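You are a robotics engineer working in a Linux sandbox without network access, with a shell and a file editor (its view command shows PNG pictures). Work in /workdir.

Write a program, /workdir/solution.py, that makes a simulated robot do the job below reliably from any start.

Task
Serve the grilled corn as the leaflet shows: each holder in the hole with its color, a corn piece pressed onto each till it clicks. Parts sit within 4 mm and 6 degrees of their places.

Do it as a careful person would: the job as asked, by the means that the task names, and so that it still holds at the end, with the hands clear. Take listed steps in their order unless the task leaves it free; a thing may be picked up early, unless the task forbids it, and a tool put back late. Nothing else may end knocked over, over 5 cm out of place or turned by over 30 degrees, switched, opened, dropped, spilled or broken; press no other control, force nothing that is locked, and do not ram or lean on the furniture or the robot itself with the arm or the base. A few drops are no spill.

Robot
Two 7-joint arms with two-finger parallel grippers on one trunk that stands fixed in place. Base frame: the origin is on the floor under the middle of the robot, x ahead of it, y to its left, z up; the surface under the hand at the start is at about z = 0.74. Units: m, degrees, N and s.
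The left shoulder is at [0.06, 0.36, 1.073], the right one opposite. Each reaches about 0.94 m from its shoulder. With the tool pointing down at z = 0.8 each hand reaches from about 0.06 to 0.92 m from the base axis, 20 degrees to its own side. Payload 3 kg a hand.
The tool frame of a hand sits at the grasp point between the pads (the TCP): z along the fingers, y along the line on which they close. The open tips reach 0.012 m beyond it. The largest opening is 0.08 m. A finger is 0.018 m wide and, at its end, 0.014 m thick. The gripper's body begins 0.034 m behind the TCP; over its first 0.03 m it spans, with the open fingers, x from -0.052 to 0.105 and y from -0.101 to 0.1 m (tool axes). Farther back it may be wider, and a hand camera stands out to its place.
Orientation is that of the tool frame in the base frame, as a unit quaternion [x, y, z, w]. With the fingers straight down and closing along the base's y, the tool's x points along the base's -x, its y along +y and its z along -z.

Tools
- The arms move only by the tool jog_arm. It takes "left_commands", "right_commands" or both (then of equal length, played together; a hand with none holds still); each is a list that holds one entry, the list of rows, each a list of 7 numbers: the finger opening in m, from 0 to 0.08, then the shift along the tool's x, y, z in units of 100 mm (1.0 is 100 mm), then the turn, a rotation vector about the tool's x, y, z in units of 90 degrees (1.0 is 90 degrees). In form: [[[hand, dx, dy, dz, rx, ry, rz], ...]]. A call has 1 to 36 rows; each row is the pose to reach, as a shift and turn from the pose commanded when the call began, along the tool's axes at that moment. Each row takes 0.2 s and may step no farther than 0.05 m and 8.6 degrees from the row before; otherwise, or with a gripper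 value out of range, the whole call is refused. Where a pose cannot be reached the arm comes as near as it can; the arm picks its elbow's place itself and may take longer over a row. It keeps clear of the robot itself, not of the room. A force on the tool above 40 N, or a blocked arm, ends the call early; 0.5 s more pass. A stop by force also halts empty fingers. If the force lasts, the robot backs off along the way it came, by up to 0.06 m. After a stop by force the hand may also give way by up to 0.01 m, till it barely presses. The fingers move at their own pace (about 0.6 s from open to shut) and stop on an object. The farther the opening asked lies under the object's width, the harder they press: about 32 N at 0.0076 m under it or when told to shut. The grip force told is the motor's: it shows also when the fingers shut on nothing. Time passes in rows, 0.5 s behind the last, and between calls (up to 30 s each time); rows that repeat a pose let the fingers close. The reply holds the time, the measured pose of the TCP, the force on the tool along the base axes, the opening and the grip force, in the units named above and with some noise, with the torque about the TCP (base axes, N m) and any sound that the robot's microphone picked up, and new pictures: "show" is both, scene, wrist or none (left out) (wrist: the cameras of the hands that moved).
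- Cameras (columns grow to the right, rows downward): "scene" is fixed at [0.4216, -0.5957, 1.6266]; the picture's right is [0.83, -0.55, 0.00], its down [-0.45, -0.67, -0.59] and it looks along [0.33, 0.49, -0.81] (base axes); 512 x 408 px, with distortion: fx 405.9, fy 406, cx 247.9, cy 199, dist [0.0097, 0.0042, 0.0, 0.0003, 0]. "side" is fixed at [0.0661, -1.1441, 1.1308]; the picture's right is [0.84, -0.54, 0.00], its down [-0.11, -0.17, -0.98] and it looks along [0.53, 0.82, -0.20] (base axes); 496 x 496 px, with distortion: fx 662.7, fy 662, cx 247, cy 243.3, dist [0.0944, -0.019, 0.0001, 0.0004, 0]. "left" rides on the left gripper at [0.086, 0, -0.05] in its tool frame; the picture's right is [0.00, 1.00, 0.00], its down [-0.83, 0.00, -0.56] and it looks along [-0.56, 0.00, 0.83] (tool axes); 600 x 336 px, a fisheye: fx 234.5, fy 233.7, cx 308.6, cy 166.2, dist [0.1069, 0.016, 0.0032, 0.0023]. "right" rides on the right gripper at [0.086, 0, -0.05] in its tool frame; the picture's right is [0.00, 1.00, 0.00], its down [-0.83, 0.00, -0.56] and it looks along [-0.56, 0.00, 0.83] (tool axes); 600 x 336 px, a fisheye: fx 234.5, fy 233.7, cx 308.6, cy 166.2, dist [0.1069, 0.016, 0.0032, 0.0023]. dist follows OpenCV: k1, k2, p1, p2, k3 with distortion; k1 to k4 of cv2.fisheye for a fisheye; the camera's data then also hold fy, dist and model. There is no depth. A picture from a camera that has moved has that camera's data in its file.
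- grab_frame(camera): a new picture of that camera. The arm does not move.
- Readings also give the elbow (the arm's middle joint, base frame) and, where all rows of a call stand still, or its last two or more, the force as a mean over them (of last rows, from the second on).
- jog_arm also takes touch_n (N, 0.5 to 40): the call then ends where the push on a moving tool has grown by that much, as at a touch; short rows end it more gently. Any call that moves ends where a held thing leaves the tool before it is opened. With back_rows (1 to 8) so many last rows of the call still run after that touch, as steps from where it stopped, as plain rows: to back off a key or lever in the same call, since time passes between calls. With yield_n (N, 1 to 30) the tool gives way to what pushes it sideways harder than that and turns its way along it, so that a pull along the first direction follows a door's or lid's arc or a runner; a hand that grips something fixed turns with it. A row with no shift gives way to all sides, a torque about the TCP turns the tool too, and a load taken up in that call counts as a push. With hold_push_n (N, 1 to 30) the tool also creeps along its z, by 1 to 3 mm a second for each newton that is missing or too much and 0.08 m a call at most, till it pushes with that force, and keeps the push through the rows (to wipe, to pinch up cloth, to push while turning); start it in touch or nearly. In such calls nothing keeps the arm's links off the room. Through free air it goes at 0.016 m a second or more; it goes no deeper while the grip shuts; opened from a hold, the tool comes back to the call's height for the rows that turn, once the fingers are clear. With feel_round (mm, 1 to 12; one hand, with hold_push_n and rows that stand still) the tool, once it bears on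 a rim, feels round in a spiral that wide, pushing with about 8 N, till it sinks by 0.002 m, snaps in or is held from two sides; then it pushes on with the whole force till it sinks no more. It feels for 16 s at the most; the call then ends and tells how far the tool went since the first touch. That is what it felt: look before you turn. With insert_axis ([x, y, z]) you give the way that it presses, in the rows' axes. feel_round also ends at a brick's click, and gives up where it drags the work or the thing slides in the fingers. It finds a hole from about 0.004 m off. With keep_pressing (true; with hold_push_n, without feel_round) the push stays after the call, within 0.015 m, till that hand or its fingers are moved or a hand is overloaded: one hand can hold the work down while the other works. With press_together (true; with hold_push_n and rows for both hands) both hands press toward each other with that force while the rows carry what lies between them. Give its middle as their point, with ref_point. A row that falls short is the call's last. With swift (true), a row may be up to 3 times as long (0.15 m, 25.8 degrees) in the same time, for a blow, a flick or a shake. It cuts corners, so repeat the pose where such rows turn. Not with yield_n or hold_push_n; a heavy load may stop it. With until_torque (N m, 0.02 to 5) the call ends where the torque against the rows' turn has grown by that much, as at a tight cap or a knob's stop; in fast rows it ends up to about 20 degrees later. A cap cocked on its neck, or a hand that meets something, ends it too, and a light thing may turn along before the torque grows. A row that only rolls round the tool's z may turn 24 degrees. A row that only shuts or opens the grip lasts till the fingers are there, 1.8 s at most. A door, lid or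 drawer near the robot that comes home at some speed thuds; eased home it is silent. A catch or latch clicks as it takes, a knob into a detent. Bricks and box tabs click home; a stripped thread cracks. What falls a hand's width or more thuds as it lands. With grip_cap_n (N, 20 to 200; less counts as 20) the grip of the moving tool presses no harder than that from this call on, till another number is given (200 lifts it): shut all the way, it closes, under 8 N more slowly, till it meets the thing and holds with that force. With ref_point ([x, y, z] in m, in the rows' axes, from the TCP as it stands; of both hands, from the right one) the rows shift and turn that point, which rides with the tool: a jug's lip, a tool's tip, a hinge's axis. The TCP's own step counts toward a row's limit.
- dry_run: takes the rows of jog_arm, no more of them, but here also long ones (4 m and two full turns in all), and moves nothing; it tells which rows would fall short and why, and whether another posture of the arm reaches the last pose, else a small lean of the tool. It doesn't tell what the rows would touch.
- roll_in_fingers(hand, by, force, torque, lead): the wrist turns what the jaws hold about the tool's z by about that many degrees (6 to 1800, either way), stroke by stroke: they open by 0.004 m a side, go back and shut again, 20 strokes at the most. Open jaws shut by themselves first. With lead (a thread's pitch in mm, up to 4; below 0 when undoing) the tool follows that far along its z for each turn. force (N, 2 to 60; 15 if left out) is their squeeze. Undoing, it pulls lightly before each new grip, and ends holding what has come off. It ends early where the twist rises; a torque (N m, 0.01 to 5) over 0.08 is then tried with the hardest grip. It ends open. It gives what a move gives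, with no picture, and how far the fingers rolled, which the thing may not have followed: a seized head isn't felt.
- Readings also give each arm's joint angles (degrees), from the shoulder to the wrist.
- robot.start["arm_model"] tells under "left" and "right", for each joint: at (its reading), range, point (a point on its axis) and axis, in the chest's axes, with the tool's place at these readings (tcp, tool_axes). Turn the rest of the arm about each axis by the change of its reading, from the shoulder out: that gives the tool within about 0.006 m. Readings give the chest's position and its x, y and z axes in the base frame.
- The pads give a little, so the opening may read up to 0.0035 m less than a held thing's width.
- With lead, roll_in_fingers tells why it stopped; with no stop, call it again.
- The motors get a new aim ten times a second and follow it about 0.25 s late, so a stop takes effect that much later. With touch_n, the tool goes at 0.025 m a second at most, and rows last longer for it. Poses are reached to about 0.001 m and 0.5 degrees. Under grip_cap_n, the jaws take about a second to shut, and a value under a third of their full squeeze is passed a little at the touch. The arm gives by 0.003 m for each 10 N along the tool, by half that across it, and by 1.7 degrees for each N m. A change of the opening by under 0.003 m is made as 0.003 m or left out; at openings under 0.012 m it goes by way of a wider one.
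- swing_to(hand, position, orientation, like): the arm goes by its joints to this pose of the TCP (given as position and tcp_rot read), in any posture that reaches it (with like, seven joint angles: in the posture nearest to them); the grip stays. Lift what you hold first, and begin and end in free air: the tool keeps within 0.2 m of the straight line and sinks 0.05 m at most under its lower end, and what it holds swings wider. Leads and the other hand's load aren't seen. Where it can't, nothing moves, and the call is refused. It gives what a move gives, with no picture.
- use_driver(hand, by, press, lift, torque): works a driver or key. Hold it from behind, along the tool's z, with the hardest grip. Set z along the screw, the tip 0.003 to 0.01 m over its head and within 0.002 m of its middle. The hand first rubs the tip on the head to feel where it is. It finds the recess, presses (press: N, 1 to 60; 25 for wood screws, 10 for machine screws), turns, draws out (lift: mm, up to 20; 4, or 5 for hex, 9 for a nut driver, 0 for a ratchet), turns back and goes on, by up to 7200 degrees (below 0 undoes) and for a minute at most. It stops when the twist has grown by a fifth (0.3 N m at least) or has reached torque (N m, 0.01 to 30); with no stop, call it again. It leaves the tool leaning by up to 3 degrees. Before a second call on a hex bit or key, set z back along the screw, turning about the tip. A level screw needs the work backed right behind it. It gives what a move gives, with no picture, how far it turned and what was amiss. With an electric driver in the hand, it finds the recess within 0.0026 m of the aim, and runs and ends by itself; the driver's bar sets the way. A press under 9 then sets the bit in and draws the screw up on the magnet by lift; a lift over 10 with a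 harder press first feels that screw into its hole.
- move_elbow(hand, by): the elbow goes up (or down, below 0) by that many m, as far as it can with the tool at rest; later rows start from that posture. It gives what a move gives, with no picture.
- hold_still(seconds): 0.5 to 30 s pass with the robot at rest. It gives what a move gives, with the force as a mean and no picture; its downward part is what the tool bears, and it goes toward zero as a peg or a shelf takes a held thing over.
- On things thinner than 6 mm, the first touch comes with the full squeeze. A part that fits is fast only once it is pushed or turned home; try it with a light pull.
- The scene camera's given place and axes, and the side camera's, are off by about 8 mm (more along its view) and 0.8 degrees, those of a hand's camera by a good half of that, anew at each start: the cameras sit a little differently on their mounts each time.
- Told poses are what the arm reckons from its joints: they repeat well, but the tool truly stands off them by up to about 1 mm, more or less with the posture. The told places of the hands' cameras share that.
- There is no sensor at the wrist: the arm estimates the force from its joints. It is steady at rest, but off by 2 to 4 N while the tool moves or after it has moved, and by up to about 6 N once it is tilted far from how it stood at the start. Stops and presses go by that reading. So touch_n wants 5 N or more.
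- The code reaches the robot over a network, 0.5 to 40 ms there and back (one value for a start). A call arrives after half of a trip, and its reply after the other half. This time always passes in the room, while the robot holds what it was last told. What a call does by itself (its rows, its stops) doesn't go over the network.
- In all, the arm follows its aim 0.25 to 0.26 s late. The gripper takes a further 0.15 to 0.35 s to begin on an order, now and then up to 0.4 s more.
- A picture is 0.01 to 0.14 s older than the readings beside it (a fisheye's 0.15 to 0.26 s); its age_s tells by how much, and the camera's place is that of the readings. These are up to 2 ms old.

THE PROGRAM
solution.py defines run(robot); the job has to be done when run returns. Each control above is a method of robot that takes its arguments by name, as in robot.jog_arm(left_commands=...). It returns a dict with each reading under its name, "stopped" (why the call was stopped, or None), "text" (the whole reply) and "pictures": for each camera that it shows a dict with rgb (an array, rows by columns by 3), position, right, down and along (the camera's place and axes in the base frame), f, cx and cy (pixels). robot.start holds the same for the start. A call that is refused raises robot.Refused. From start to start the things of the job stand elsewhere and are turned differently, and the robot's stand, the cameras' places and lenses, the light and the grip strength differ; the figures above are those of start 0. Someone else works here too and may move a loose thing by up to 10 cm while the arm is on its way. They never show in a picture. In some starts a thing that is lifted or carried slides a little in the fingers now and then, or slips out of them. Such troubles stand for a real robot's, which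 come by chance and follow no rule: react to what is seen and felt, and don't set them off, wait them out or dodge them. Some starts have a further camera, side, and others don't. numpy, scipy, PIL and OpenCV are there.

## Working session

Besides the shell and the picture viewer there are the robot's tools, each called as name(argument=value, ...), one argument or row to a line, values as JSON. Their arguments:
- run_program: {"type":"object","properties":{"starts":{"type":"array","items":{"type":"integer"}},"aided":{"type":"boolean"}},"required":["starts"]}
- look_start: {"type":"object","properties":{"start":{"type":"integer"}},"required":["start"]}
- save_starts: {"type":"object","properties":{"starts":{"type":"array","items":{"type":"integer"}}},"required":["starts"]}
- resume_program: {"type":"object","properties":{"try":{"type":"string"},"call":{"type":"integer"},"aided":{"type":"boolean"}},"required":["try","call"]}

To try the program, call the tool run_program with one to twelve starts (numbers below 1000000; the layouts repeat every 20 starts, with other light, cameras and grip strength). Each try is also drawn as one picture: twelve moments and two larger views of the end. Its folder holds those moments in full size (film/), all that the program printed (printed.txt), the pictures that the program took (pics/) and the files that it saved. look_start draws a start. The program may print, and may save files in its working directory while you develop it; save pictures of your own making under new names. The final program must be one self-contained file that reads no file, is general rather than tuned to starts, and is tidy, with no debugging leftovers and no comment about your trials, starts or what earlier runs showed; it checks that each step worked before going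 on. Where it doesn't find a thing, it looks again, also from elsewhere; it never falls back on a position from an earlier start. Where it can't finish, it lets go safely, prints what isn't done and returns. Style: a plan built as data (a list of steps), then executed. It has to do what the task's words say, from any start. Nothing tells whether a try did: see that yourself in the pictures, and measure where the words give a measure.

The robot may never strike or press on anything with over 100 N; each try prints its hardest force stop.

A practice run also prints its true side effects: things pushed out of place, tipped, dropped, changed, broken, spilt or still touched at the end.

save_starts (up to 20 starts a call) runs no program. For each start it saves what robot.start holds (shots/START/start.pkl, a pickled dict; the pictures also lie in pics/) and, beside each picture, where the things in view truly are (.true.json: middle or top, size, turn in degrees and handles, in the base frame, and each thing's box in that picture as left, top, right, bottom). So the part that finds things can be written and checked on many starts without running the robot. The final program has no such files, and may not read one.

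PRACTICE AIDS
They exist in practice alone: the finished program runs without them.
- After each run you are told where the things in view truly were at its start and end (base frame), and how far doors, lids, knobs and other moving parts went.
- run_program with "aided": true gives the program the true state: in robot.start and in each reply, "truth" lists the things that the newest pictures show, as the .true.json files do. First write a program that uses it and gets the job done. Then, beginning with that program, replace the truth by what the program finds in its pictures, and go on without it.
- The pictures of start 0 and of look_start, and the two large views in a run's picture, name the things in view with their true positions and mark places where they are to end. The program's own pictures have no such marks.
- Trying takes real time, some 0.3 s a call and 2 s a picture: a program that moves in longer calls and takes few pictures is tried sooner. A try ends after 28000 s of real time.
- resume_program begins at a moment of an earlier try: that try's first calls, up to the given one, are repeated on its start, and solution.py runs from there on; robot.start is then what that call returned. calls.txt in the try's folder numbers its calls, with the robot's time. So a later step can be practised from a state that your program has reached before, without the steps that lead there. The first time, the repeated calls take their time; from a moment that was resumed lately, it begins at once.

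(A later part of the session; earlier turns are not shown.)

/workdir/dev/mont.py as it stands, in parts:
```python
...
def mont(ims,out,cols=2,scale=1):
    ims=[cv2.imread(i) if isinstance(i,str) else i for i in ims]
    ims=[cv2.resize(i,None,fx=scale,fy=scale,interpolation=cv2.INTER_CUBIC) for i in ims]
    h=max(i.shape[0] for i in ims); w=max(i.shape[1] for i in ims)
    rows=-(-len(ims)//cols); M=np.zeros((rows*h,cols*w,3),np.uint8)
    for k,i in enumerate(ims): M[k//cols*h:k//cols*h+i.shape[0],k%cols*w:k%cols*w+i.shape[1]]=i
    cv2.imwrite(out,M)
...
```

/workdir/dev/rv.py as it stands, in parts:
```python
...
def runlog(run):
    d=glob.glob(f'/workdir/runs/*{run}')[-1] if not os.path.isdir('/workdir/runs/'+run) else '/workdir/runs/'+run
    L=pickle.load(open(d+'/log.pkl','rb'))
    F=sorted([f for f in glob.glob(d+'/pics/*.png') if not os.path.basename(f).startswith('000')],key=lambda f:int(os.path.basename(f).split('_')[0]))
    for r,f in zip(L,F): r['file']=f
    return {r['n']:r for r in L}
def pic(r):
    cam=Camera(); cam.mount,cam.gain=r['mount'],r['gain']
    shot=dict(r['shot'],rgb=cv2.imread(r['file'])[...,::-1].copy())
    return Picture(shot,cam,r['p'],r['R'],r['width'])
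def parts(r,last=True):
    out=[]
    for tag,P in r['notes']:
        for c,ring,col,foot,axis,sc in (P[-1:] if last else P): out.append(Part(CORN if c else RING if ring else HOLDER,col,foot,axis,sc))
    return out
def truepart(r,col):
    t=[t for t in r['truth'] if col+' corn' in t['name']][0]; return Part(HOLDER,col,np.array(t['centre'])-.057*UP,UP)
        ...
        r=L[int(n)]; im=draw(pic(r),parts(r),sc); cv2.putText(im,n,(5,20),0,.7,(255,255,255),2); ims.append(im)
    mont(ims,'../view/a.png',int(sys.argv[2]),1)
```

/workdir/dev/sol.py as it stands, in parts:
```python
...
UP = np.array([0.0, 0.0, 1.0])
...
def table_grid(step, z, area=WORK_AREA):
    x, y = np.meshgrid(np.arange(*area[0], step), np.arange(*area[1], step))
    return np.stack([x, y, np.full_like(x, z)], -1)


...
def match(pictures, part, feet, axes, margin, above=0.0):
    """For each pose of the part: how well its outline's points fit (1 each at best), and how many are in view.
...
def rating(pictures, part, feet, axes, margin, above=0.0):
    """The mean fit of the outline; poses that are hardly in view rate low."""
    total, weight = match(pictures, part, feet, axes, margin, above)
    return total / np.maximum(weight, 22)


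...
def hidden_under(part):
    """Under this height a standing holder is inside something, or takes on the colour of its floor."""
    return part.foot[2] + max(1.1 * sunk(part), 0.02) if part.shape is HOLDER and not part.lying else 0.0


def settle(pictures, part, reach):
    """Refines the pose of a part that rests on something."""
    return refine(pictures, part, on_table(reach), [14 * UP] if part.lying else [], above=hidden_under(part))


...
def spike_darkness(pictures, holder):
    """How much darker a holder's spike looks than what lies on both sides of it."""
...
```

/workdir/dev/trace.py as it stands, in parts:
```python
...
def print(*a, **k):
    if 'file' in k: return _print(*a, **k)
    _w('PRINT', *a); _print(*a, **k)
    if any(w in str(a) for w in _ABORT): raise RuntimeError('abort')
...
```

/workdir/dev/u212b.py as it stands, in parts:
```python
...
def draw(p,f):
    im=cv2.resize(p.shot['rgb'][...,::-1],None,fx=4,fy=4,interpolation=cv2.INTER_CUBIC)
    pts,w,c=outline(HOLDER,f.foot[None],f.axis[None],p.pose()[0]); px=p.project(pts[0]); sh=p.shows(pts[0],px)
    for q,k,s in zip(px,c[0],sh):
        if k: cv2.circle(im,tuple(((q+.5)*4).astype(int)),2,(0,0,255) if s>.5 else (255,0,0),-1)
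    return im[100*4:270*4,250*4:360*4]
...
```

View /workdir/view/a.png

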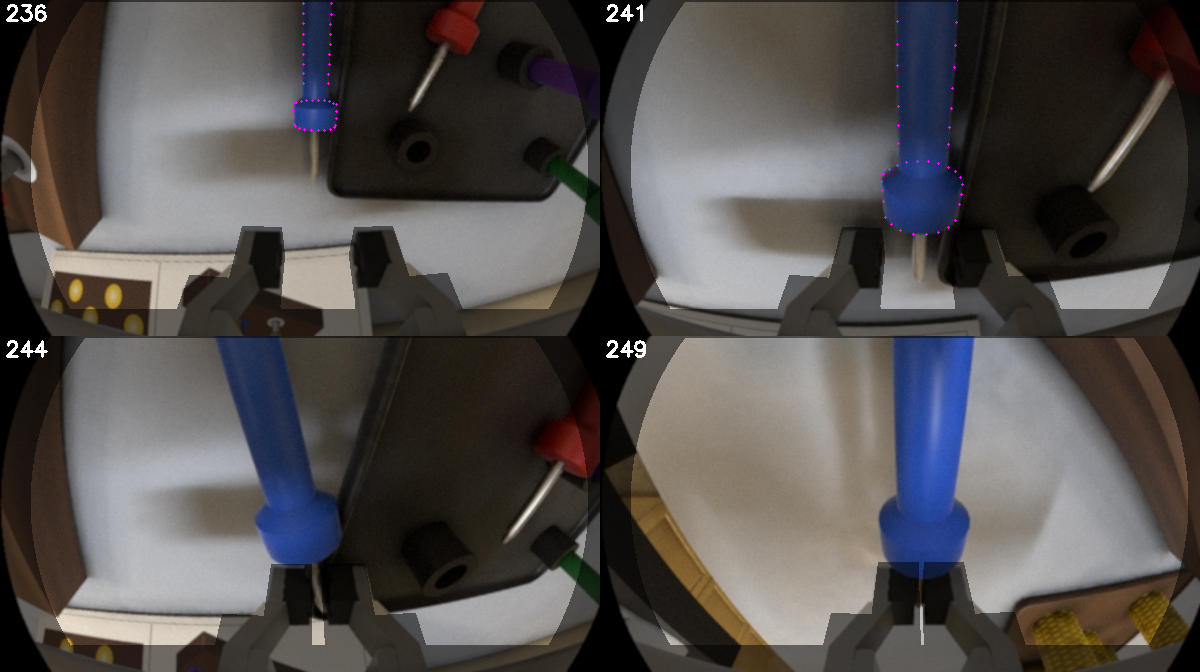

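```bash
cd /workdir/dev; cat > t39.py <<'E'
from rv import *
W=[]
for d in sorted(glob.glob('/workdir/runs/02[0-9]_*')+glob.glob('/workdir/runs/03[3-5]_*')):
    try: L=runlog(os.path.basename(d))
    except Exception: continue
    prev=None
    for n in sorted(L):
        r=L[n]
        if r['width']<0.02 and (prev is None or prev['width']>0.02): W.append((r['width'],os.path.basename(d),n,np.degrees(np.arctan2(r['R'][2,0],-r['R'][2,2])).round(),r['p'][2].round(3)))
        prev=r
w=np.array([x[0] for x in W])*1e3
print(len(w)); h,e=np.histogram(w,np.arange(0,20.1,.5)); print([(float(a),int(b)) for a,b in zip(e,h) if b])
for x in W:
    if not 3.5<x[0]*1e3<5.0: print(x)
E
python3 t39.py; grep -h "fingers closed" ../runs/0[23]*/printed.txt
```

```text
510
[(0.0, 1), (3.0, 2), (3.5, 33), (4.0, 361), (4.5, 67), (6.5, 1), (12.0, 2), (12.5, 26), (13.0, 3), (19.5, 14)]
(0.0126, '021_start1', 248, np.float64(4.0), np.float64(0.795))
(0.0126, '021_start1', 448, np.float64(4.0), np.float64(0.794))
(0.0126, '021_start7', 230, np.float64(5.0), np.float64(0.795))
(0.0126, '021_start7', 375, np.float64(5.0), np.float64(0.795))
(0.0126, '021_start7', 426, np.float64(5.0), np.float64(0.795))
(0.013, '023_start12', 533, np.float64(3.0), np.float64(0.802))
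(0.0035, '023_start15', 409, np.float64(0.0), np.float64(0.928))
(0.0126, '033_start0', 234, np.float64(4.0), np.float64(0.8))
(0.0127, '033_start1', 87, np.float64(5.0), np.float64(0.799))
(0.0035, '033_start2', 467, np.float64(4.0), np.float64(0.802))
(0.0031, '033_start3', 88, np.float64(-19.0), np.float64(0.853))
(0.0129, '033_start3', 137, np.float64(5.0), np.float64(0.798))
(0.0035, '033_start3', 596, np.float64(5.0), np.float64(0.803))
(0.0035, '033_start3', 619, np.float64(-20.0), np.float64(0.802))
(0.0035, '033_start3', 720, np.float64(6.0), np.float64(0.81))
(0.0127, '033_start4', 301, np.float64(-4.0), np.float64(0.799))
(0.0125, '033_start5', 89, np.float64(8.0), np.float64(0.8))
(0.0129, '033_start5', 455, np.float64(5.0), np.float64(0.797))
(0.0199, '034_start3', 187, np.float64(0.0), np.float64(1.02))
(0.0199, '034_start3', 282, np.float64(0.0), np.float64(1.031))
(0.0199, '034_start3', 310, np.float64(-0.0), np.float64(1.02))
(0.0125, '034_start3', 324, np.float64(-5.0), np.float64(0.797))
(0.0035, '034_start3', 352, np.float64(-20.0), np.float64(0.8))
(0.0035, '034_start3', 399, np.float64(-4.0), np.float64(0.803))
(0.0129, '034_start5', 208, np.float64(5.0), np.float64(0.796))
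(0.0129, '034_start5', 382, np.float64(-4.0), np.float64(0.798))
(0.0125, '034_start5', 540, np.float64(-5.0), np.float64(0.806))
(0.0034, '034_start7', 148, np.float64(4.0), np.float64(0.799))
(0.0126, '034_start7', 426, np.float64(4.0), np.float64(0.799))
(0.0035, '034_start7', 448, np.float64(-20.0), np.float64(0.8))
(0.0126, '034_start7', 533, np.float64(-5.0), np.float64(0.798))
(0.0035, '034_start7', 562, np.float64(-21.0), np.float64(0.8))
(0.0126, '034_start7', 610, np.float64(4.0), np.float64(0.801))
(0.0035, '034_start7', 635, np.float64(-20.0), np.float64(0.8))
(0.013, '034_start7', 685, np.float64(5.0), np.float64(0.797))
(0.0128, '034_start7', 770, np.float64(5.0), np.float64(0.798))
(0.0198, '035_start11', 244, np.float64(0.0), np.float64(1.02))
(0.0198, '035_start11', 275, np.float64(-0.0), np.float64(1.02))
(0.0128, '035_start11', 308, np.float64(1.0), np.float64(0.798))
(0.0198, '035_start11', 454, np.float64(0.0), np.float64(1.03))
(0.0198, '035_start11', 483, np.float64(15.0), np.float64(1.05))
(0.0198, '035_start11', 503, np.float64(-0.0), np.float64(1.03))
(0.0198, '035_start11', 535, np.float64(15.0), np.float64(1.049))
(0.0128, '035_start11', 631, np.float64(22.0), np.float64(0.814))
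(0.0198, '035_start11', 719, np.float64(-0.0), np.float64(1.031))
(0.0198, '035_start11', 751, np.float64(0.0), np.float64(1.02))
(0.0125, '035_start11', 766, np.float64(0.0), np.float64(0.804))
(0.0128, '035_start2', 220, np.float64(0.0), np.float64(0.799))
(0.0035, '035_start2', 240, np.float64(-20.0), np.float64(0.8))
(0.0125, '035_start2', 353, np.float64(1.0), np.float64(0.798))
(0.0129, '035_start3', 183, np.float64(-9.0), np.float64(0.802))
(0.0199, '035_start3', 227, np.float64(0.0), np.float64(1.03))
(0.0199, '035_start3', 323, np.float64(0.0), np.float64(1.018))
(0.0199, '035_start3', 345, np.float64(-0.0), np.float64(1.021))
(0.0069, '035_start5', 244, np.float64(0.0), np.float64(0.799))
(0.013, '035_start8', 176, np.float64(0.0), np.float64(0.798))
(0.0122, '035_start8', 506, np.float64(-0.0), np.float64(0.804))
(0.0123, '035_start9', 206, np.float64(1.0), np.float64(0.804))
(0.0126, '035_start9', 321, np.float64(20.0), np.float64(0.807))
(0.0, '035_start9', 469, np.float64(-20.0), np.float64(0.804))
fetch: the fingers closed to 0.0218 m on the blue part
fetch: the fingers closed to 0.0218 m on the blue part
fetch: the fingers closed to 0.0000 m on the white part
fetch: the fingers closed to 0.0000 m on the white part
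fetch: the fingers closed to 0.0000 m on the white part
fetch: the fingers closed to 0.0215 m on the white part
fetch: the fingers closed to 0.0000 m on the purple part
fetch: the fingers closed to 0.0216 m on the white part
```

```bash
cd /workdir; grep -E "PRINT|!!|PUSH|TRANSFER|L-?[0-9]+ sc|setdown" runs/035_start9/trace.txt | cut -c1-190 | head -80
```

```text
            corn@[ 623.  -460.6  765.5] L118 sc 0.78 err [-0.  -0.6 -2.5] tilt 90/90 
   69 #42 TRANSFER left red lean -8 pick yaw -10 pitch -8 -> red [749.  -53.4 812. ] 
  120 #55    !! DROP red [686.8 153.9 974.8]
  121 #56    !! ['heard: thud, thud'] None [686.5 153.7 975.3]
  122 #57 PRINT deliver: dropped
            corn@[ 623.  -460.6  765.5] L118 sc 0.78 err [-0.  -0.6 -2.5] tilt 90/90 
            red@[676.  214.9 755.3] L136 sc 0.56 err [ 2.  -0.1 -0.7] tilt 85/85 
  158 #76 TRANSFER left red lean 85 pick yaw -44 pitch -0 -> None [609.   60.  751.3] lying
  194 #80   sight red@[676.7 213.6 755.3] L136 sc 0.86 err [ 2.7 -1.4 -0.7] tilt 85/85 shift [ 0.7 -1.3  0. ]
  198 #83   there red@[676.7 213.6 755.3] L136 sc 0.86 err [ 2.7 -1.4  0.3] tilt 85/85 [0. 0. 0.]
  200 #84 PRINT fetch: the red part is not between the fingers
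            corn@[ 623.  -460.6  765.5] L118 sc 0.78 err [-0.  -0.6 -2.5] tilt 90/90 
            red@[676.  214.6 755.3] L137 sc 0.68 err [ 2.  -0.4 -0.7] tilt 85/85 
  240 #104 TRANSFER left red lean 85 pick yaw -43 pitch -0 -> None [609.   60.  751.3] lying
  276 #108   sight red@[676.7 213.5 755.3] L136 sc 0.86 err [ 2.7 -1.5 -0.7] tilt 85/85 shift [ 0.7 -1.1  0. ]
  281 #111   there red@[676.7 213.5 755.3] L136 sc 0.86 err [ 2.7 -1.5  0.3] tilt 85/85 [0. 0. 0.]
  282 #112 PRINT fetch: the red part is not between the fingers
            corn@[ 623.  -460.6  765.5] L118 sc 0.78 err [-0.  -0.6 -2.5] tilt 90/90 
            red@[676.2 215.  755.3] L136 sc 0.58 err [ 2.2  0.  -0.7] tilt 85/85 
  321 #134 TRANSFER left red lean 85 pick yaw -44 pitch -0 -> None [609.   60.  751.3] lying
  357 #138   sight red@[677.1 213.4 755.3] L136 sc 0.87 err [ 3.1 -1.6 -0.7] tilt 85/85 shift [ 0.9 -1.7  0. ]
  361 #141   there red@[677.1 213.4 755.3] L136 sc 0.87 err [ 3.1 -1.6  0.3] tilt 85/85 [0. 0. 0.]
  362 #142 PRINT fetch: the red part is not between the fingers
            corn@[ 623.  -460.6  765.5] L118 sc 0.78 err [-0.  -0.6 -2.5] tilt 90/90 
            red@[676.3 215.  755.3] L136 sc 0.56 err [ 2.3  0.  -0.7] tilt 85/85 
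  400 #162 PUSH None
  400 #162 PRINT fetch: no way was found to the red hole
  400 #162 TRANSFER left purple lean 0 pick yaw -13 pitch 0 -> purple [ 583.4 -227.   812. ] 
  443 #172    !! DROP purple [695.2 113.7 975.1]
  445 #173    !! ['heard: thud'] None [695.1 113.7 975. ]
  446 #174 PRINT deliver: dropped
            corn@[ 623.  -460.6  765.5] L118 sc 0.78 err [-0.  -0.6 -2.5] tilt 90/90 
            red@[676.4 214.7 755.3] L136 sc 0.66 err [ 2.4 -0.3 -0.7] tilt 85/85 
            purple@[673.6  61.4 751.3] L34 sc 0.93 err [ 0.6 -0.6 -0.7] tilt 85/85
  484 #193 TRANSFER right purple lean -85 pick yaw 34 pitch 0 -> None [540.   21.  751.3] lying
  527 #199   sight purple@[672.3  62.3 751.3] L34 sc 0.95 err [-0.7  0.3 -0.7] tilt 85/85 shift [-1.3  0.9  0. ]
  533 #203   there purple@[672.3  62.3 751.3] L34 sc 0.95 err [-0.7  0.3 -0.7] tilt 85/85 [0. 0. 0.]
  548 #215   setdown [-0.4 -0.1  0.2] [1.1, -2.8, -0.4] (True,)
  551 #217 TRANSFER left purple lean 65 pick yaw -90 pitch -20 -> None [480.  60. 797.] 
  571 #225   sight purple@[548.6  16.8 751.3] L87 sc 0.84 err [ 1.6 -3.2 -0.7] tilt 85/85 shift [ 8.6 -4.2  0. ]
  571 #225 TRANSFER left purple lean 65 pick yaw -93 pitch -20 -> None [480.  30. 797.] 
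  579 #229   sight purple@[548.4  16.6 751.3] L87 sc 0.84 err [ 1.4 -3.4 -0.7] tilt 85/85 shift [-0.3 -0.2  0. ]
  584 #232   there purple@[548.4  16.6 751.3] L87 sc 0.84 err [ 1.4 -3.4 -0.7] tilt 85/85 [0. 0. 0.]
  600 #244   setdown [ 0.1  0.  -1. ] [1.2, 0.9, 1.5] (True,)
  603 #246 TRANSFER right purple lean 0 pick yaw 43 pitch 0 -> purple [ 583.2 -226.9  812. ] 
  617 #252 TRANSFER right purple lean 0 pick yaw 44 pitch 0 -> purple [ 583.2 -226.9  812. ] 
  646 #274 TRANSFER left blue lean 0 pick yaw -20 pitch 0 -> blue [ 666.1 -140.   812. ] 
  668 #289    !! DROP blue [671.1  78.9 900.6]
  671 #291 PRINT deliver: dropped
            corn@[ 623.  -460.6  765.5] L118 sc 0.78 err [-0.  -0.6 -2.5] tilt 90/90 
            red@[676.4 215.5 755.3] L137 sc 0.90 err [ 1.4  0.5 -0.7] tilt 85/85 
            blue@[651.2  71.8 756.8] L-69 sc 0.91 err [ 1.2 -0.2  1.8] tilt 104/105 
  708 #311 TRANSFER left blue lean -85 pick yaw -69 pitch 20 -> None [570.   99.  751.3] lying
  744 #315   sight blue@[651.6  71.9 756.8] L-70 sc 0.94 err [ 1.6 -0.1  1.8] tilt 104/105 shift [0.3 0.2 0. ]
  748 #318   there blue@[651.6  71.9 756.8] L-70 sc 0.94 err [ 1.6 -0.1  1.8] tilt 104/105 [0. 0. 0.]
  763 #330   setdown [ 0.1 -0.2  2.2] [1.0, 0.7, 0.4] (True,)
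  766 #332 TRANSFER right blue lean 65 pick yaw 90 pitch -20 -> None [480. -90. 797.] 
  786 #341   sight blue@[570.   97.3 751.3] L-90 sc 0.63 err [ 0.  -0.7  0.3] tilt 85/85 shift [ 0.  -1.7  0. ]
  790 #344   there blue@[570.   97.3 751.3] L-90 sc 0.63 err [ 0.  -0.7  0.3] tilt 85/85 [0. 0. 0.]
  807 #356   setdown [ 0.4 -0.   0.7] [-1.2, -5.0, -1.1] (True,)
  809 #358 TRANSFER right blue lean 0 pick yaw 33 pitch 0 -> blue [ 666.3 -140.   812. ] 
  826 #369   setdown [ 0.4  0.7 22.9] [-0.7, -1.8, -2.2] (True,)
  828 #371 PRINT fetch: the part slid in the fingers and was put back
            corn@[ 623.  -460.6  765.5] L118 sc 0.78 err [-0.  -0.6 -2.5] tilt 90/90 
            red@[676.7 215.3 755.3] L136 sc 0.89 err [ 1.7  0.3 -0.7] tilt 85/85 
  860 #390 TRANSFER right blue lean 0 pick yaw 33 pitch 0 -> blue [ 666.1 -140.   812. ] 
  908 #415 TRANSFER left white lean 0 pick yaw -16 pitch 0 -> white [671.3 -62.1 812. ] 
  931 #430    !! DROP white [721.5  26.2 900. ]
  934 #432 PRINT deliver: dropped
            corn@[ 623.  -460.6  765.5] L118 sc 0.78 err [-0.  -0.6 -2.5] tilt 90/90 
            red@[676.8 215.2 755.3] L136 sc 0.89 err [ 1.8  0.2 -0.7] tilt 85/85 
            white@[694.2  57.7 751.3] L146 sc 0.82 err [ 1.2  0.7 -0.7] tilt 85/85 
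  977 #455 TRANSFER right white lean 65 pick yaw -34 pitch -20 -> None [510. -60. 797.] 
 1021 #462   sight white@[694.3  55.6 751.3] L148 sc 0.72 err [ 1.3 -1.4 -0.7] tilt 85/85 shift [ 0.1 -2.1  0. ]
 1026 #466   there white@[694.3  55.6 751.3] L148 sc 0.72 err [ 1.3 -1.4 -0.7] tilt 85/85 [0. 0. 0.]
 1027 #467    !! [] stopped in row 1 (right hand): the force on the tool passed its limit at 40 N (the readings are from after the stop); the commanded pose is now the measured one [657.8  8
 1030 #469 PRINT fetch: the part slipped out of the fingers
            corn@[ 623.  -460.6  765.5] L118 sc 0.78 err [-0.  -0.6 -2.5] tilt 90/90 
            red@[646.6 162.  757.7] L160 sc 0.82 err [1.6 0.  1.7] tilt 85/85 
            white@[694.   59.4 751.3] L146 sc 0.77 err [1.  0.4 0.3] tilt 85/85 
```

```bash
cd /workdir/dev; python3 rv.py 035_start9 2 1 80 83 462 466; sed -n '463,472p' ../runs/035_start9/joints.txt;  sed -n '82,86p' ../runs/035_start9/joints.txt; grep "#467" ../runs/035_start9/trace.txt
```

```text
461 r [638  97 827] y-34 p-20 [ 45  49  -5  83 -23  45  92] [ 27 -16 122]
462 r [638  96 826] y-34 p-20 [ 45  49  -5  83 -23  45  92] [ 27 -16 122]
463 r [638  92 816] y-32 p-21 [ 45  50  -5  84 -24  43  91] [ 27 -16 122]
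464 r [638  91 816] y-32 p-21 [ 45  49  -5  84 -24  43  91] [ 27 -16 122]
465 r [657  80 761] y-32 p-20 [ 43  57  -6  80 -23  40  91] [ 29 -15 118]
466 r [657  80 761] y-32 p-20 [ 43  57  -6  80 -23  39  91] [ 29 -15 118]
467 r [658  81 764] y-32 p-21 [ 43  57  -6  80 -24  39  91] [ 29 -15 118]
468 r [658  80 804] y-32 p-20 [ 43  52  -5  81 -23  42  89] [ 28 -16 120]
469 r [658  80 804] y-32 p-20 [ 43  52  -5  81 -23  42  89] [ 28 -16 120]
470 r [658  80 804] y-32 p-20 [ 43  52  -5  81 -23  42  89] [ 28 -16 120]
80 l [644 245 833] y-44 p-0 [  4  29   8 118  -6  34 -28] [ 28  34 131]
81 l [645 243 823] y-44 p-0 [  4  30   7 117  -6  33 -28] [ 29  33 131]
82 l [646 244 776] y-44 p-1 [  4  36   6 116  -8  28 -27] [ 31  33 128]
83 l [646 244 777] y-44 p-1 [  4  36   6 116  -8  28 -27] [ 31  33 128]
84 l [645 243 832] y-44 p-0 [  4  29   8 117  -6  34 -28] [ 28  33 131]
 1027 #467    !! [] stopped in row 1 (right hand): the force on the tool passed its limit at 40 N (the readings are from after the stop); the commanded pose is now the measured one [657.8  80.7 763.6]
```

View /workdir/view/a.png

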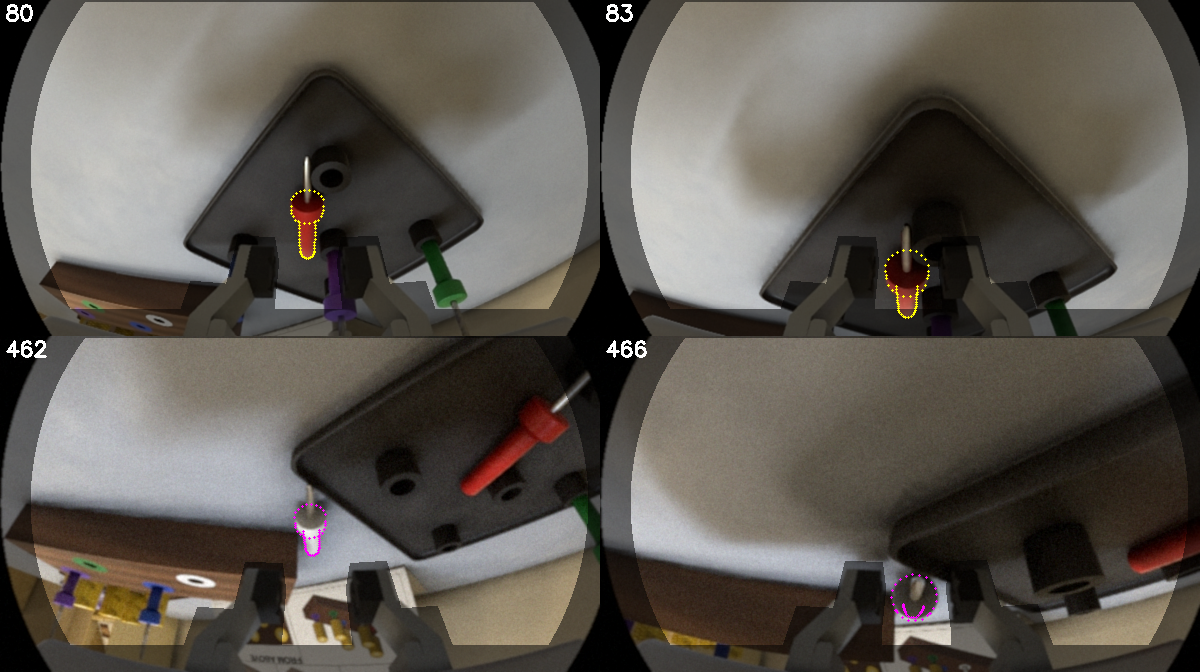

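```bash
cd /workdir; for s in 3 11; do echo == $s; grep -E "PRINT|!!|PUSH|TRANSFER|L-?[0-9]+ sc|setdown" runs/035_start$s/trace.txt | grep -vE "corn@|  there|lean 0 " | cut -c1-150 | tail -n 52; done
```

```text
== 3
  120 #54    !! DROP white [668.7 120.4 899.8]
  123 #56 PRINT deliver: dropped
            white@[642.  130.1 798.3] L160 sc 0.85 err [ 0.   1.1 -0.7] tilt 85/85 
  163 #77 TRANSFER right white lean 65 pick yaw -20 pitch -20 -> None [450. -60. 797.] 
  206 #83   sight white@[647.8 127.7 798.3] L160 sc 0.73 err [ 5.8 -1.3 -0.7] tilt 85/85 shift [ 5.8 -2.4  0. ]
  206 #83 TRANSFER left white lean 65 pick yaw -20 pitch -20 -> None [510. 120. 797.] 
  224 #89   sight white@[644.8 128.2 798.3] L160 sc 0.72 err [ 2.8 -0.8 -0.7] tilt 85/85 shift [-3.   0.5  0. ]
  245 #103   setdown [-0.1 -0.3 -2.6] [-0.5, -2.4, 4.3] (True,)
  299 #143    !! DROP red [569.7 185.3 899.9]
  302 #145 PRINT deliver: dropped
            red@[561.5 193.8 762.3] L0 sc 0.63 err [ 2.5  5.8 -8.7] tilt 63/76 
  347 #168 TRANSFER right red lean -85 pick yaw 0 pitch -9 -> None [450.  171.  751.3] lying
  389 #173   sight red@[576.6 188.2 762.3] L-6 sc 0.79 err [17.6  0.2 -8.7] tilt 63/76 shift [15.1 -5.6  0. ]
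  389 #173 TRANSFER right red lean -85 pick yaw -6 pitch -9 -> None [450.  111.  751.3] lying
  407 #177   sight red@[574.4 187.7 762.3] L-6 sc 0.77 err [15.4 -0.3 -8.7] tilt 63/76 shift [-2.2 -0.5  0. ]
  429 #192   setdown [0.6 0.4 0.4] [-1.5, 0.2, 0.4] (True,)
  431 #194 TRANSFER left red lean 65 pick yaw -90 pitch -20 -> None [450. 120. 797.] 
  450 #201   sight red@[449.7  95.  751.3] L90 sc 0.77 err [-1.3 -0.  -0.7] tilt 85/85 shift [ -0.3 -16.1   0. ]
  450 #201 TRANSFER left red lean 65 pick yaw -90 pitch -20 -> None [450. 120. 797.] 
  457 #203   sight red@[449.7  94.7 751.3] L90 sc 0.68 err [-1.3 -0.3 -0.7] tilt 85/85 shift [ 0.  -0.3  0. ]
  466 #210    !! the part slipped out of the fingers [450.1 128.1 910.8]
  466 #210 PRINT deliver: the part slipped out of the fingers
            red@[448.9  33.7 751.3] L90 sc 0.88 err [-0.1  0.7 -0.7] tilt 85/85 
  509 #231 TRANSFER left red lean 65 pick yaw -90 pitch -20 -> None [480.   0. 797.] 
  535 #235   sight red@[448.3  32.3 751.3] L90 sc 0.65 err [-0.7 -0.7 -0.7] tilt 85/85 shift [-0.7 -1.4  0. ]
  557 #250   setdown [-0.1  0.  -0.7] [0.6, -2.7, 2.8] (True,)
  620 #291    !! DROP green [678.5 353.  985.3]
  622 #292    !! ['heard: thud'] None [678.5 353.  985.1]
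  623 #293 PRINT deliver: dropped
            green@[771.3 390.9 755.4] L-10 sc 0.90 err [-0.7 -0.1  1.4] tilt 99/97 
  657 #312 PUSH ('left', array([732.9, 368.2, 771.5]), array([725.9, 447.9, 771.5]), 1)
  694 #320 PRINT fetch: the green holder lay where no grip reaches it, and was pushed aside
            green@[794.5 456.8 751.3] L-17 sc 0.88 err [-1.5  0.8 -0.7] tilt 85/85 
  732 #340 PUSH None
  732 #340 PRINT fetch: no way was found to the green hole
            green@[794.6 456.8 751.3] L-17 sc 0.88 err [-1.4  0.8 -0.7] tilt 85/85 
  794 #364 PUSH None
  794 #364 PRINT fetch: no way was found to the green hole
  879 #410 PUSH None
  879 #410 PRINT fetch: no way was found to the green hole
            green@[794.3 457.1 751.3] L-17 sc 0.83 err [-1.7  1.1 -0.7] tilt 85/85
  923 #431 PUSH None
  923 #431 PRINT fetch: no way was found to the green hole
            green@[794.5 456.7 751.3] L-18 sc 0.89 err [-1.5  0.7 -0.7] tilt 85/85
  982 #454 PUSH None
  982 #454 PRINT fetch: no way was found to the green hole
 1001 #456 PRINT 4 holders in
== 11
  819 #294 TRANSFER left blue lean -85 pick yaw -31 pitch 0 -> None [531.  180.  751.3] lying
  862 #301   sight blue@[646.1  96.4 751.3] L-31 sc 0.95 err [1.1 0.4 0.3] tilt 85/85 shift [1.  0.7 0. ]
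  882 #316   setdown [ 0.1 -0.5  0. ] [0.1, 1.0, 1.6] (True,)
  884 #318 TRANSFER left blue lean 65 pick yaw -180 pitch -20 -> None [540. 180. 797.] 
  899 #325   sight blue@[530.2 180.2 751.3] L-1 sc 0.26 err [0.2 0.2 0.3] tilt 85/85 shift [-0.8  0.2  0. ]
  926 #343   setdown [-0.1 -0.3 -0.1] [-0.1, 2.4, 1.4] (True,)
  977 #381    !! DROP white [705.9 122.9 899.9]
  979 #382    !! ['heard: thud'] None [705.9 122.9 899.4]
  980 #383 PRINT deliver: dropped
            white@[739.8 110.4 751.3] L-9 sc 0.87 err [ 0.8 -0.6 -0.7] tilt 85/85 
            green@[778.3 157.8 772.1] L41 sc 0.87 err [ 0.3 -0.2  0.1] tilt 62/63
 1128 #432 PUSH ('left', array([716.8, 142.6, 757.3]), array([652.2,  95.4, 757.3]), -48)
 1173 #438 PRINT fetch: the white holder lay where no grip reaches it, and was pushed aside
            white@[735.6  99.3 751.3] L3 sc 0.89 err [ 0.6 -0.7  0.3] tilt 85/85 
            green@[778.5 157.6 771.8] L40 sc 0.88 err [ 0.5 -0.4 -0.2] tilt 62/63
 1324 #487 PUSH None
 1324 #487 PRINT fetch: no way was found to the white hole
            white@[735.1  99.1 751.3] L3 sc 0.87 err [ 0.1 -0.9  0.3] tilt 85/85 
            green@[778.3 157.5 772.2] L41 sc 0.88 err [ 0.3 -0.5  0.2] tilt 62/62
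 1507 #539 PUSH None
 1507 #539 PRINT fetch: no way was found to the white hole
 1574 #565 PRINT fetch: no purple part is in sight
            white@[735.4  99.6 751.3] L3 sc 0.88 err [ 0.4 -0.4  0.3] tilt 85/85 
            green@[778.4 157.7 772.1] L40 sc 0.86 err [ 0.4 -0.3  0.1] tilt 62/63
 1719 #617 TRANSFER left green lean 85 pick yaw -140 pitch 22 -> None [549.  150.  751.3] lying
 1764 #625   sight green@[778.8 159.2 772.1] L41 sc 0.90 err [0.8 1.2 0.1] tilt 62/63 shift [0.4 1.4 0. ]
 1786 #639   setdown [ 0.1 -0.1  1.9] [0.6, 0.2, 2.4] (True,)
 1789 #641 TRANSFER right green lean 65 pick yaw -0 pitch -20 -> None [ 540. -180.  797.] 
 1806 #648   sight green@[551.9 149.3 751.3] L179 sc 0.39 err [-0.1 -0.7  0.3] tilt 85/85 shift [ 2.9 -0.7  0. ]
 1828 #662   setdown [ 0.8 -0.2  0.3] [-0.7, -0.6, 0.7] (True,)
 1865 #689 PUSH ('left', array([761.7, 130.3, 757.3]), array([643. ,  91.1, 757.3]), 42)
 1892 #699 PRINT fetch: the white holder lay where no grip reaches it, and was pushed aside
            white@[722.3  86.7 751.3] L13 sc 0.86 err [ 1.3 -1.3  0.3] tilt 85/85 
            purple@[794.9 124.9 754.8] L-68 sc 0.92 err [-0.1 -1.1  0.8] tilt 97/99
 1936 #724 PUSH ('left', array([743.1, 121.2, 757.3]), array([632.6,  62.9, 757.3]), -79)
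 1982 #732 PRINT fetch: the white holder lay where no grip reaches it, and was pushed aside
            white@[703.  136.1 751.3] L-8 sc 0.88 err [ 1.   0.1 -0.7] tilt 85/85 
            purple@[795.2 124.9 753.6] L-68 sc 0.94 err [ 0.2 -1.1 -0.4] tilt 97/100
 2027 #755 TRANSFER left white lean -85 pick yaw -8 pitch 0 -> None [546.3 186.3 751.3] lying
 2063 #759   sight white@[703.4 136.4 751.3] L-9 sc 0.87 err [ 1.4  0.4 -0.7] tilt 85/85 shift [0.4 0.3 0. ]
 2087 #775   setdown [0.1 0.4 0.4] [1.3, 1.7, 0.7] (True,)
 2090 #777 TRANSFER right white lean 65 pick yaw 45 pitch -20 -> None [ 510. -180.  797.] 
 2110 #785   sight white@[550.6 190.4 751.3] L-136 sc 0.78 err [2.6 2.4 0.3] tilt 85/85 shift [4.2 4.1 0. ]
 2134 #799   setdown [ 0.2  0.2 -3.7] [0.1, -1.6, -1.1] (True,)
 2142 #805 PRINT fetch: the white part is no longer where it was
            purple@[794.6 124.3 754.5] L-70 sc 0.95 err [-0.4 -0.7  1.5] tilt 97/99
 2222 #831 PRINT fetch: the white part is no longer where it was
            white@[810.7   3.9 798.3] L-72 sc 0.66 err [306.7 185.9   1.3] tilt 0/85 
            purple@[794.1 125.1 755.2] L-72 sc 0.93 err [-0.9  0.1  2.2] tilt 97/97
 2257 #850 PUSH None
 2257 #850 PRINT fetch: no way was found to the white hole
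 2291 #851 PRINT 3 holders in
```

```bash
cd /workdir; grep -E "(sight|there|held) white@\[[0-9. -]+ (79[0-9]|83[5-9])[. 0-9]*\] sc" runs/03[345]_*/trace.txt | cut -c6-140; grep -B3 -A3 "white part is not between" runs/035_start5/trace.txt | cut -c1-150
```

```text
033_start0/trace.txt:  572 #271   sight white@[ 481.4 -118.9  797. ] sc 0.66 err [1.4 0.1 0. ] tilt 0/0 shift [1.4 1.1 0. ]
033_start0/trace.txt:  576 #274   there white@[ 481.9 -118.4  797. ] sc 0.75 err [1.9 0.6 0. ] tilt 0/0 [0.5 0.5 0. ]
033_start0/trace.txt:  580 #277   held white@[ 481.7 -119.4  837.4] sc 0.88 err [ 0.7 -0.4  0.4] tilt 0/0 dfoot [ 0.5 -0.1 -0.4] dlean 
033_start3/trace.txt:  204 #103   sight white@[515.4 130.4 797. ] sc 0.54 err [30.4 -7.6 45. ] tilt 85/0 shift [ 5.4 10.4  0. ]
033_start3/trace.txt:  341 #172   sight white@[478.9  89.6 797. ] sc 0.71 err [-1.1 -0.4  0. ] tilt 0/0 shift [-1.1 -0.4  0. ]
033_start3/trace.txt:  346 #175   there white@[479.4  89.7 797. ] sc 0.77 err [-0.6 -0.3  0. ] tilt 0/0 [0.5 0.  0. ]
033_start3/trace.txt:  349 #178   held white@[478.7  90.5 837.1] sc 0.84 err [-0.3  0.5  0.1] tilt 0/1 dfoot [ 0.2 -0.2 -0.1] dlean -0.
034_start2/trace.txt:  279 #108   held white@[732.5 272.2 839.9] sc 0.84 err [-0.5 -0.8 -0.1] tilt 0/1 dfoot [-1.5 -1.2  0.3] dlean 0.9
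034_start3/trace.txt:  893 #368   sight white@[479.3  -0.3 797. ] sc 0.64 err [-1.7  0.7  0. ] tilt 0/0 shift [-0.7 -0.3  0. ]
034_start3/trace.txt:  897 #371   there white@[480.7  -0.6 797. ] sc 0.74 err [-0.3  0.4  0. ] tilt 0/0 [ 1.4 -0.3  0. ]
034_start3/trace.txt:  900 #374   held white@[479.7  -0.6 836.8] sc 0.77 err [-0.3  0.4 -0.2] tilt 0/1 dfoot [-1.7  0.  -0.2] dlean 1.1
034_start5/trace.txt:  706 #284   sight white@[509.7 210.8 797. ] sc 0.64 err [-1.3 -0.2  0. ] tilt 0/0 shift [-0.3  0.8  0. ]
034_start5/trace.txt:  711 #287   there white@[509.9 210.6 797. ] sc 0.81 err [-1.1 -0.4  0. ] tilt 0/0 [ 0.2 -0.2  0. ]
034_start5/trace.txt:  714 #290   held white@[509.6 210.9 836.7] sc 0.94 err [-1.4 -0.1 -0.3] tilt 0/0 dfoot [-0.4  0.5  0.2] dlean 0.3
034_start7/trace.txt:  432 #188   sight white@[451.1  60.7 797. ] sc 0.44 err [0.1 0.7 0. ] tilt 0/0 shift [1.1 0.7 0. ]
034_start7/trace.txt:  856 #323   sight white@[451.   60.9 797. ] sc 0.52 err [-0.   0.9  0. ] tilt 0/0 shift [ 0.7 -0.4  0. ]
034_start7/trace.txt: 1828 #807   sight white@[479.5  90.7 797. ] sc 0.61 err [-0.5  0.7  0. ] tilt 0/0 shift [-0.5  0.7  0. ]
034_start7/trace.txt: 1833 #810   there white@[480.6  92.  797. ] sc 0.69 err [0.6 2.  0. ] tilt 0/0 [1.1 1.4 0. ]
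034_start7/trace.txt: 1836 #813   held white@[478.3  91.4 837.7] sc 0.64 err [-0.7  0.4  0.7] tilt 0/0 dfoot [-0.   1.  -0.6] dlean -0.
035_start11/trace.txt: 2142 #805   sight white@[ 516.7 -166.9  797. ] sc 0.48 err [12.7 15.1  0. ] tilt 0/0 shift [ 6.7 13.1  0. ]
035_start11/trace.txt: 2220 #829   sight white@[ 515.3 -168.5  797. ] sc 0.59 err [11.3 13.5  0. ] tilt 0/0 shift [12.8 12.8  0. ]
035_start11/trace.txt: 2222 #831   sight white@[ 517.3 -162.6  797. ] sc 0.42 err [13.3 19.4  0. ] tilt 0/0 shift [2.  5.8 0. ]
035_start3/trace.txt:  252 #109   sight white@[513.7 116.2 797. ] sc 0.67 err [ 3.7 -2.8  0. ] tilt 0/0 shift [ 3.7 -3.8  0. ]
035_start3/trace.txt:  258 #113   there white@[509.3 119.5 797. ] sc 0.63 err [-0.7  0.5  0. ] tilt 0/0 [-4.4  3.3  0. ]
035_start3/trace.txt:  261 #116   held white@[514.7 117.  837.3] sc 0.57 err [ 5.7 -2.   0.3] tilt 0/1 dfoot [-1.1  1.  -0.4] dlean 0.6
035_start8/trace.txt:  451 #219   sight white@[494.6 -58.5 797. ] sc 0.38 err [14.6  1.5  0. ] tilt 0/0 shift [14.6  1.5  0. ]
035_start8/trace.txt:  529 #247   sight white@[497.4 -57.6 797. ] sc 0.45 err [17.4  2.4  0. ] tilt 0/0 shift [17.2  1.5  0. ]
035_start8/trace.txt:  593 #271   sight white@[495.4 -58.2 797. ] sc 0.46 err [15.4  1.8  0. ] tilt 0/0 shift [15.5  1.   0. ]
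035_start8/trace.txt:  663 #297   sight white@[480.7 -59.2 797. ] sc 0.58 err [0.7 0.8 0. ] tilt 0/0 shift [0.5 0.2 0. ]
035_start8/trace.txt:  668 #300   there white@[481.  -59.5 797. ] sc 0.68 err [1.  0.5 0. ] tilt 0/0 [ 0.3 -0.3  0. ]
035_start8/trace.txt:  671 #303   held white@[481.2 -58.4 836.8] sc 0.77 err [0.2 1.6 0.8] tilt 0/0 dfoot [ 0.   0.9 -0.3] dlean 0.0 NO
035_start9/trace.txt: 1139 #517   sight white@[509.2 -61.3 797. ] sc 0.54 err [-0.8 -0.3  0. ] tilt 0/0 shift [-0.8 -1.3  0. ]
035_start9/trace.txt: 1209 #539   sight white@[509.1 -60.9 797. ] sc 0.55 err [-0.9  0.1  0. ] tilt 0/0 shift [-1.6 -0.3  0. ]
035_start9/trace.txt: 1293 #567   sight white@[509.1 -61.5 797. ] sc 0.59 err [-0.9 -0.5  0. ] tilt 0/0 shift [-2.7  0.7  0. ]
035_start9/trace.txt: 1298 #570   there white@[510.  -60.8 797. ] sc 0.59 err [0.  0.2 0. ] tilt 0/0 [0.9 0.7 0. ]
035_start9/trace.txt: 1302 #573   held white@[509.5 -60.8 837.5] sc 0.71 err [-1.5  0.2  0.5] tilt 0/0 dfoot [ 0.1  0.1 -0.6] dlean -0.
  268 #108 TRANSFER left white lean 0 pick yaw -7 pitch 0 -> white [762.6  11.7 812.3] 
  304 #112   sight white@[809.  271.6 801. ] sc 0.75 err [-2.  -0.4  0. ] tilt 0/0 shift [ 0.8 -1.1  0. ]
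  310 #116   there white@[815.5 270.4 801. ] sc 0.33 err [ 4.5 -1.6  0. ] tilt 0/0 [ 6.6 -1.2  0. ]
  311 #117 PRINT fetch: the white part is not between the fingers
  320 #122   seated white@[761.4  11.7 812.3] sc 0.29 err [ -49.6 -260.3   11.3] tilt 0/0 shift [-0.5  1.5  0. ] 0.04
  450 #170 again [698.7  25.4 787.3] 143.9 
            corn@[ 720.5 -348.3  765.5] L170 sc 0.96 err [ 1.5 -0.3 -2.5] tilt 90/90 
```

```bash
cd /workdir/dev; cat > t40.py <<'E'
from rv import *
ims=[]
for run,n in [('035_start11',805),('035_start11',829),('035_start8',219),('035_start9',517),('034_start7',188),('035_start5',116)]:
    r=runlog(run)[n]; P=pic(r); im=draw(P,parts(r),1.0); cv2.putText(im,f'{run} {n}',(5,20),0,.6,(255,255,255),2); ims.append(im)
mont(ims,'../view/a.png',2,1)
E
python3 t40.py
```

```text
(no output)
```

View /workdir/view/a.png

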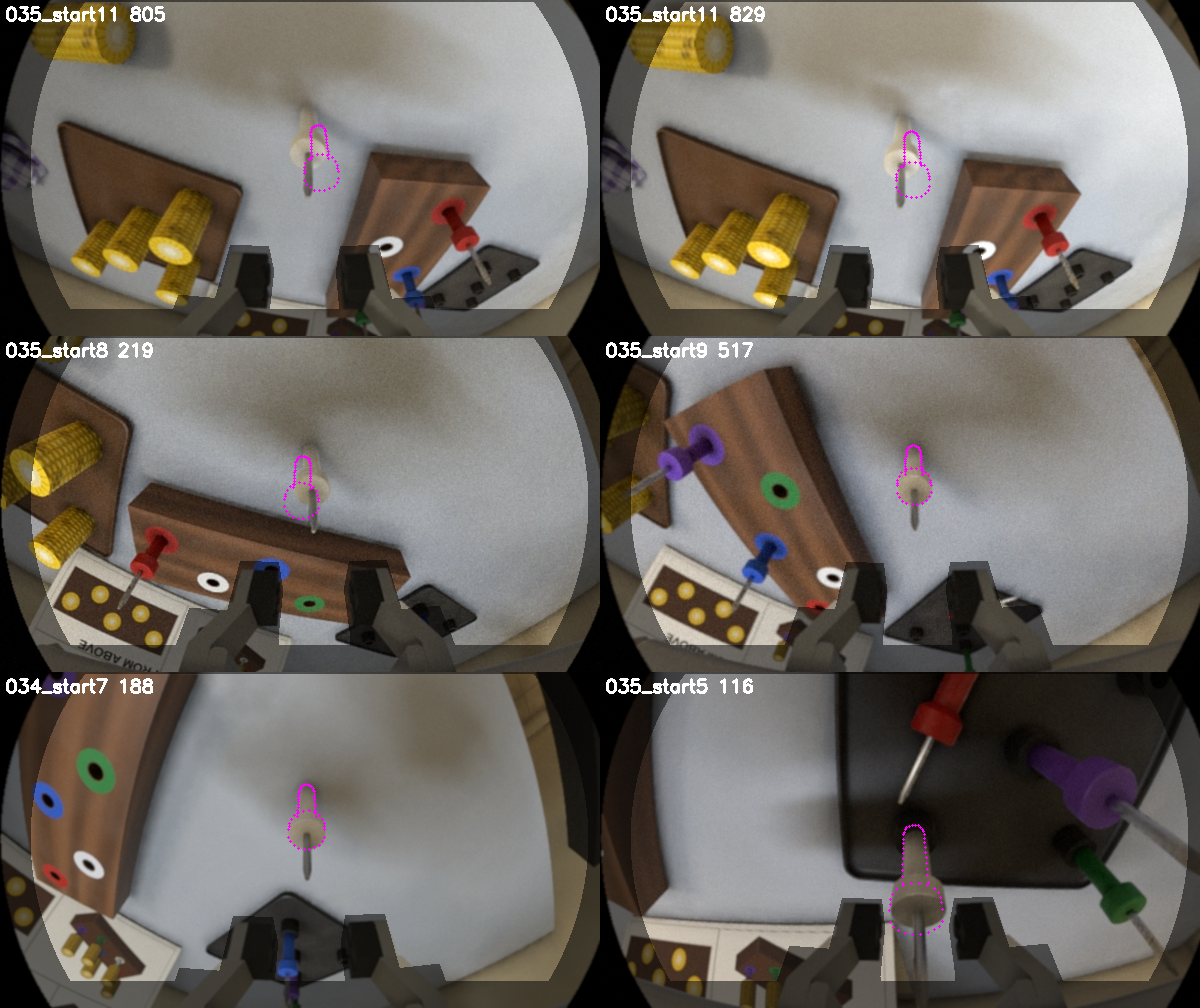

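```bash
cd /workdir/dev; cat > t41.py <<'E'
from rv import *
import re
def by_spike(pictures,holder,reach,w):
    near=[replace(holder,foot=holder.foot+s) for s in table_grid(0.0015,0,((-reach,reach+.001),)*2).reshape(-1,3)]
    fits=rating(pictures,holder,np.array([p.foot for p in near]),np.tile(UP,(len(near),1)),2.0,hidden_under(holder))
    return near[np.argmax(fits+[w*spike_darkness(pictures,p) for p in near])]
for d in sorted(glob.glob('/workdir/runs/03[345]_*')):
    for line in open(d+'/trace.txt'):
        m=re.match(r'\s*\d+ #(\d+) +sight white@\[(.*?) 797\. \] sc (\S+) err \[(.*?)\] tilt (\d+)/',line)
        if not m: continue
        r=runlog(os.path.basename(d))[int(m[1])]; P=pic(r); p=parts(r,False)[0]; t=truepart(r,'white'); o=''
        for w in (0.6,1.2):
            t0=time.time(); q=by_spike([P],p,.012,w); s=settle([P],q,.002)
            o+=' | %s %s sc %.2f dk %.2f'%((q.foot-t.foot)[:2]*1e3,(s.foot-t.foot)[:2]*1e3,s.score,spike_darkness([P],s))
        print(os.path.basename(d),m[1],'tilt',m[5],(p.foot-t.foot)[:2]*1e3,o,'%.1fs'%(time.time()-t0))
E
python3 t41.py
```

```text
033_start0 271 tilt 0 [ 0. -1.]  | [1.5 0.5] [1.68 0.13] sc 0.65 dk 0.49 | [1.5 0.5] [1.68 0.13] sc 0.65 dk 0.49 0.2s
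033_start3 103 tilt 85 [ 25. -18.]  | [ 16. -12.] [ 16.32 -11.65] sc 0.56 dk -0.00 | [ 16. -12.] [ 16.32 -11.65] sc 0.56 dk -0.00 0.2s
033_start3 172 tilt 0 [0. 0.]  | [-1.5  0. ] [-1.12 -0.38] sc 0.71 dk 0.42 | [-1.5  0. ] [-1.12 -0.38] sc 0.71 dk 0.42 0.2s
034_start3 368 tilt 0 [-1.  1.]  | [-2.5  1. ] [-1.73  0.73] sc 0.64 dk 0.21 | [-2.5  1. ] [-1.73  0.73] sc 0.64 dk 0.21 0.3s
034_start5 284 tilt 0 [-1. -1.]  | [-1.   0.5] [-1.39 -0.17] sc 0.64 dk 0.49 | [ 3.5 -1. ] [ 4.14 -2.25] sc 0.57 dk 0.48 0.3s
034_start7 188 tilt 0 [-1.  0.]  | [0.5 1.5] [0.09 0.64] sc 0.44 dk 0.51 | [-1.   1.5] [0.09 0.64] sc 0.44 dk 0.51 0.3s
034_start7 323 tilt 0 [-0.73  1.23]  | [0.77 1.23] [0.  0.8] sc 0.52 dk 0.47 | [0.77 1.23] [0.  0.8] sc 0.52 dk 0.47 0.3s
034_start7 807 tilt 0 [0. 0.]  | [0. 0.] [-0.45  0.62] sc 0.61 dk 0.42 | [0.  1.5] [-0.45  0.62] sc 0.61 dk 0.42 0.3s
035_start11 805 tilt 0 [6. 2.]  | [4.5 2. ] [4.23 2.02] sc 0.45 dk 0.44 | [4.5 2. ] [4.23 2.02] sc 0.45 dk 0.44 0.2s
035_start11 829 tilt 0 [-1.5   0.78]  | [4.5  2.28] [4.33 1.9 ] sc 0.55 dk 0.42 | [4.5  2.28] [4.33 1.9 ] sc 0.55 dk 0.42 0.2s
035_start11 831 tilt 0 [11.32 13.53]  | [3.82 3.03] [2.   3.42] sc 0.37 dk 0.43 | [3.82 3.03] [2.   3.42] sc 0.37 dk 0.43 0.2s
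035_start3 109 tilt 0 [0. 1.]  | [-7.5  7. ] [-8.46  7.68] sc 0.46 dk 0.29 | [-7.5  7. ] [-8.46  7.68] sc 0.46 dk 0.29 0.2s
035_start8 219 tilt 0 [0. 0.]  | [0. 0.] [0.48 0.85] sc 0.41 dk 0.35 | [0. 0.] [0.48 0.85] sc 0.41 dk 0.35 0.2s
035_start8 247 tilt 0 [0.19 0.94]  | [0.19 0.94] [0.27 0.56] sc 0.43 dk 0.36 | [1.69 0.94] [0.27 0.56] sc 0.43 dk 0.36 0.2s
035_start8 271 tilt 0 [-0.08  0.79]  | [-0.08  0.79] [0.34 1.39] sc 0.48 dk 0.34 | [-0.08  0.79] [0.34 1.39] sc 0.48 dk 0.34 0.2s
035_start8 297 tilt 0 [0.24 0.56]  | [0.24 0.56] [0.78 0.76] sc 0.58 dk 0.45 | [0.24 0.56] [0.78 0.76] sc 0.58 dk 0.45 0.2s
035_start9 517 tilt 0 [0. 1.]  | [-1.5 -0.5] [-0.88 -0.36] sc 0.54 dk 0.45 | [-1.5 -0.5] [-0.88 -0.36] sc 0.54 dk 0.45 0.2s
035_start9 539 tilt 0 [0.64 0.37]  | [-0.86  0.37] [-0.9   0.15] sc 0.54 dk 0.48 | [-0.86  0.37] [-0.9   0.15] sc 0.54 dk 0.48 0.2s
035_start9 567 tilt 0 [ 1.81 -1.24]  | [0.31 0.26] [-0.9  -0.52] sc 0.59 dk 0.43 | [0.31 0.26] [-0.9  -0.52] sc 0.59 dk 0.43 0.2s
```

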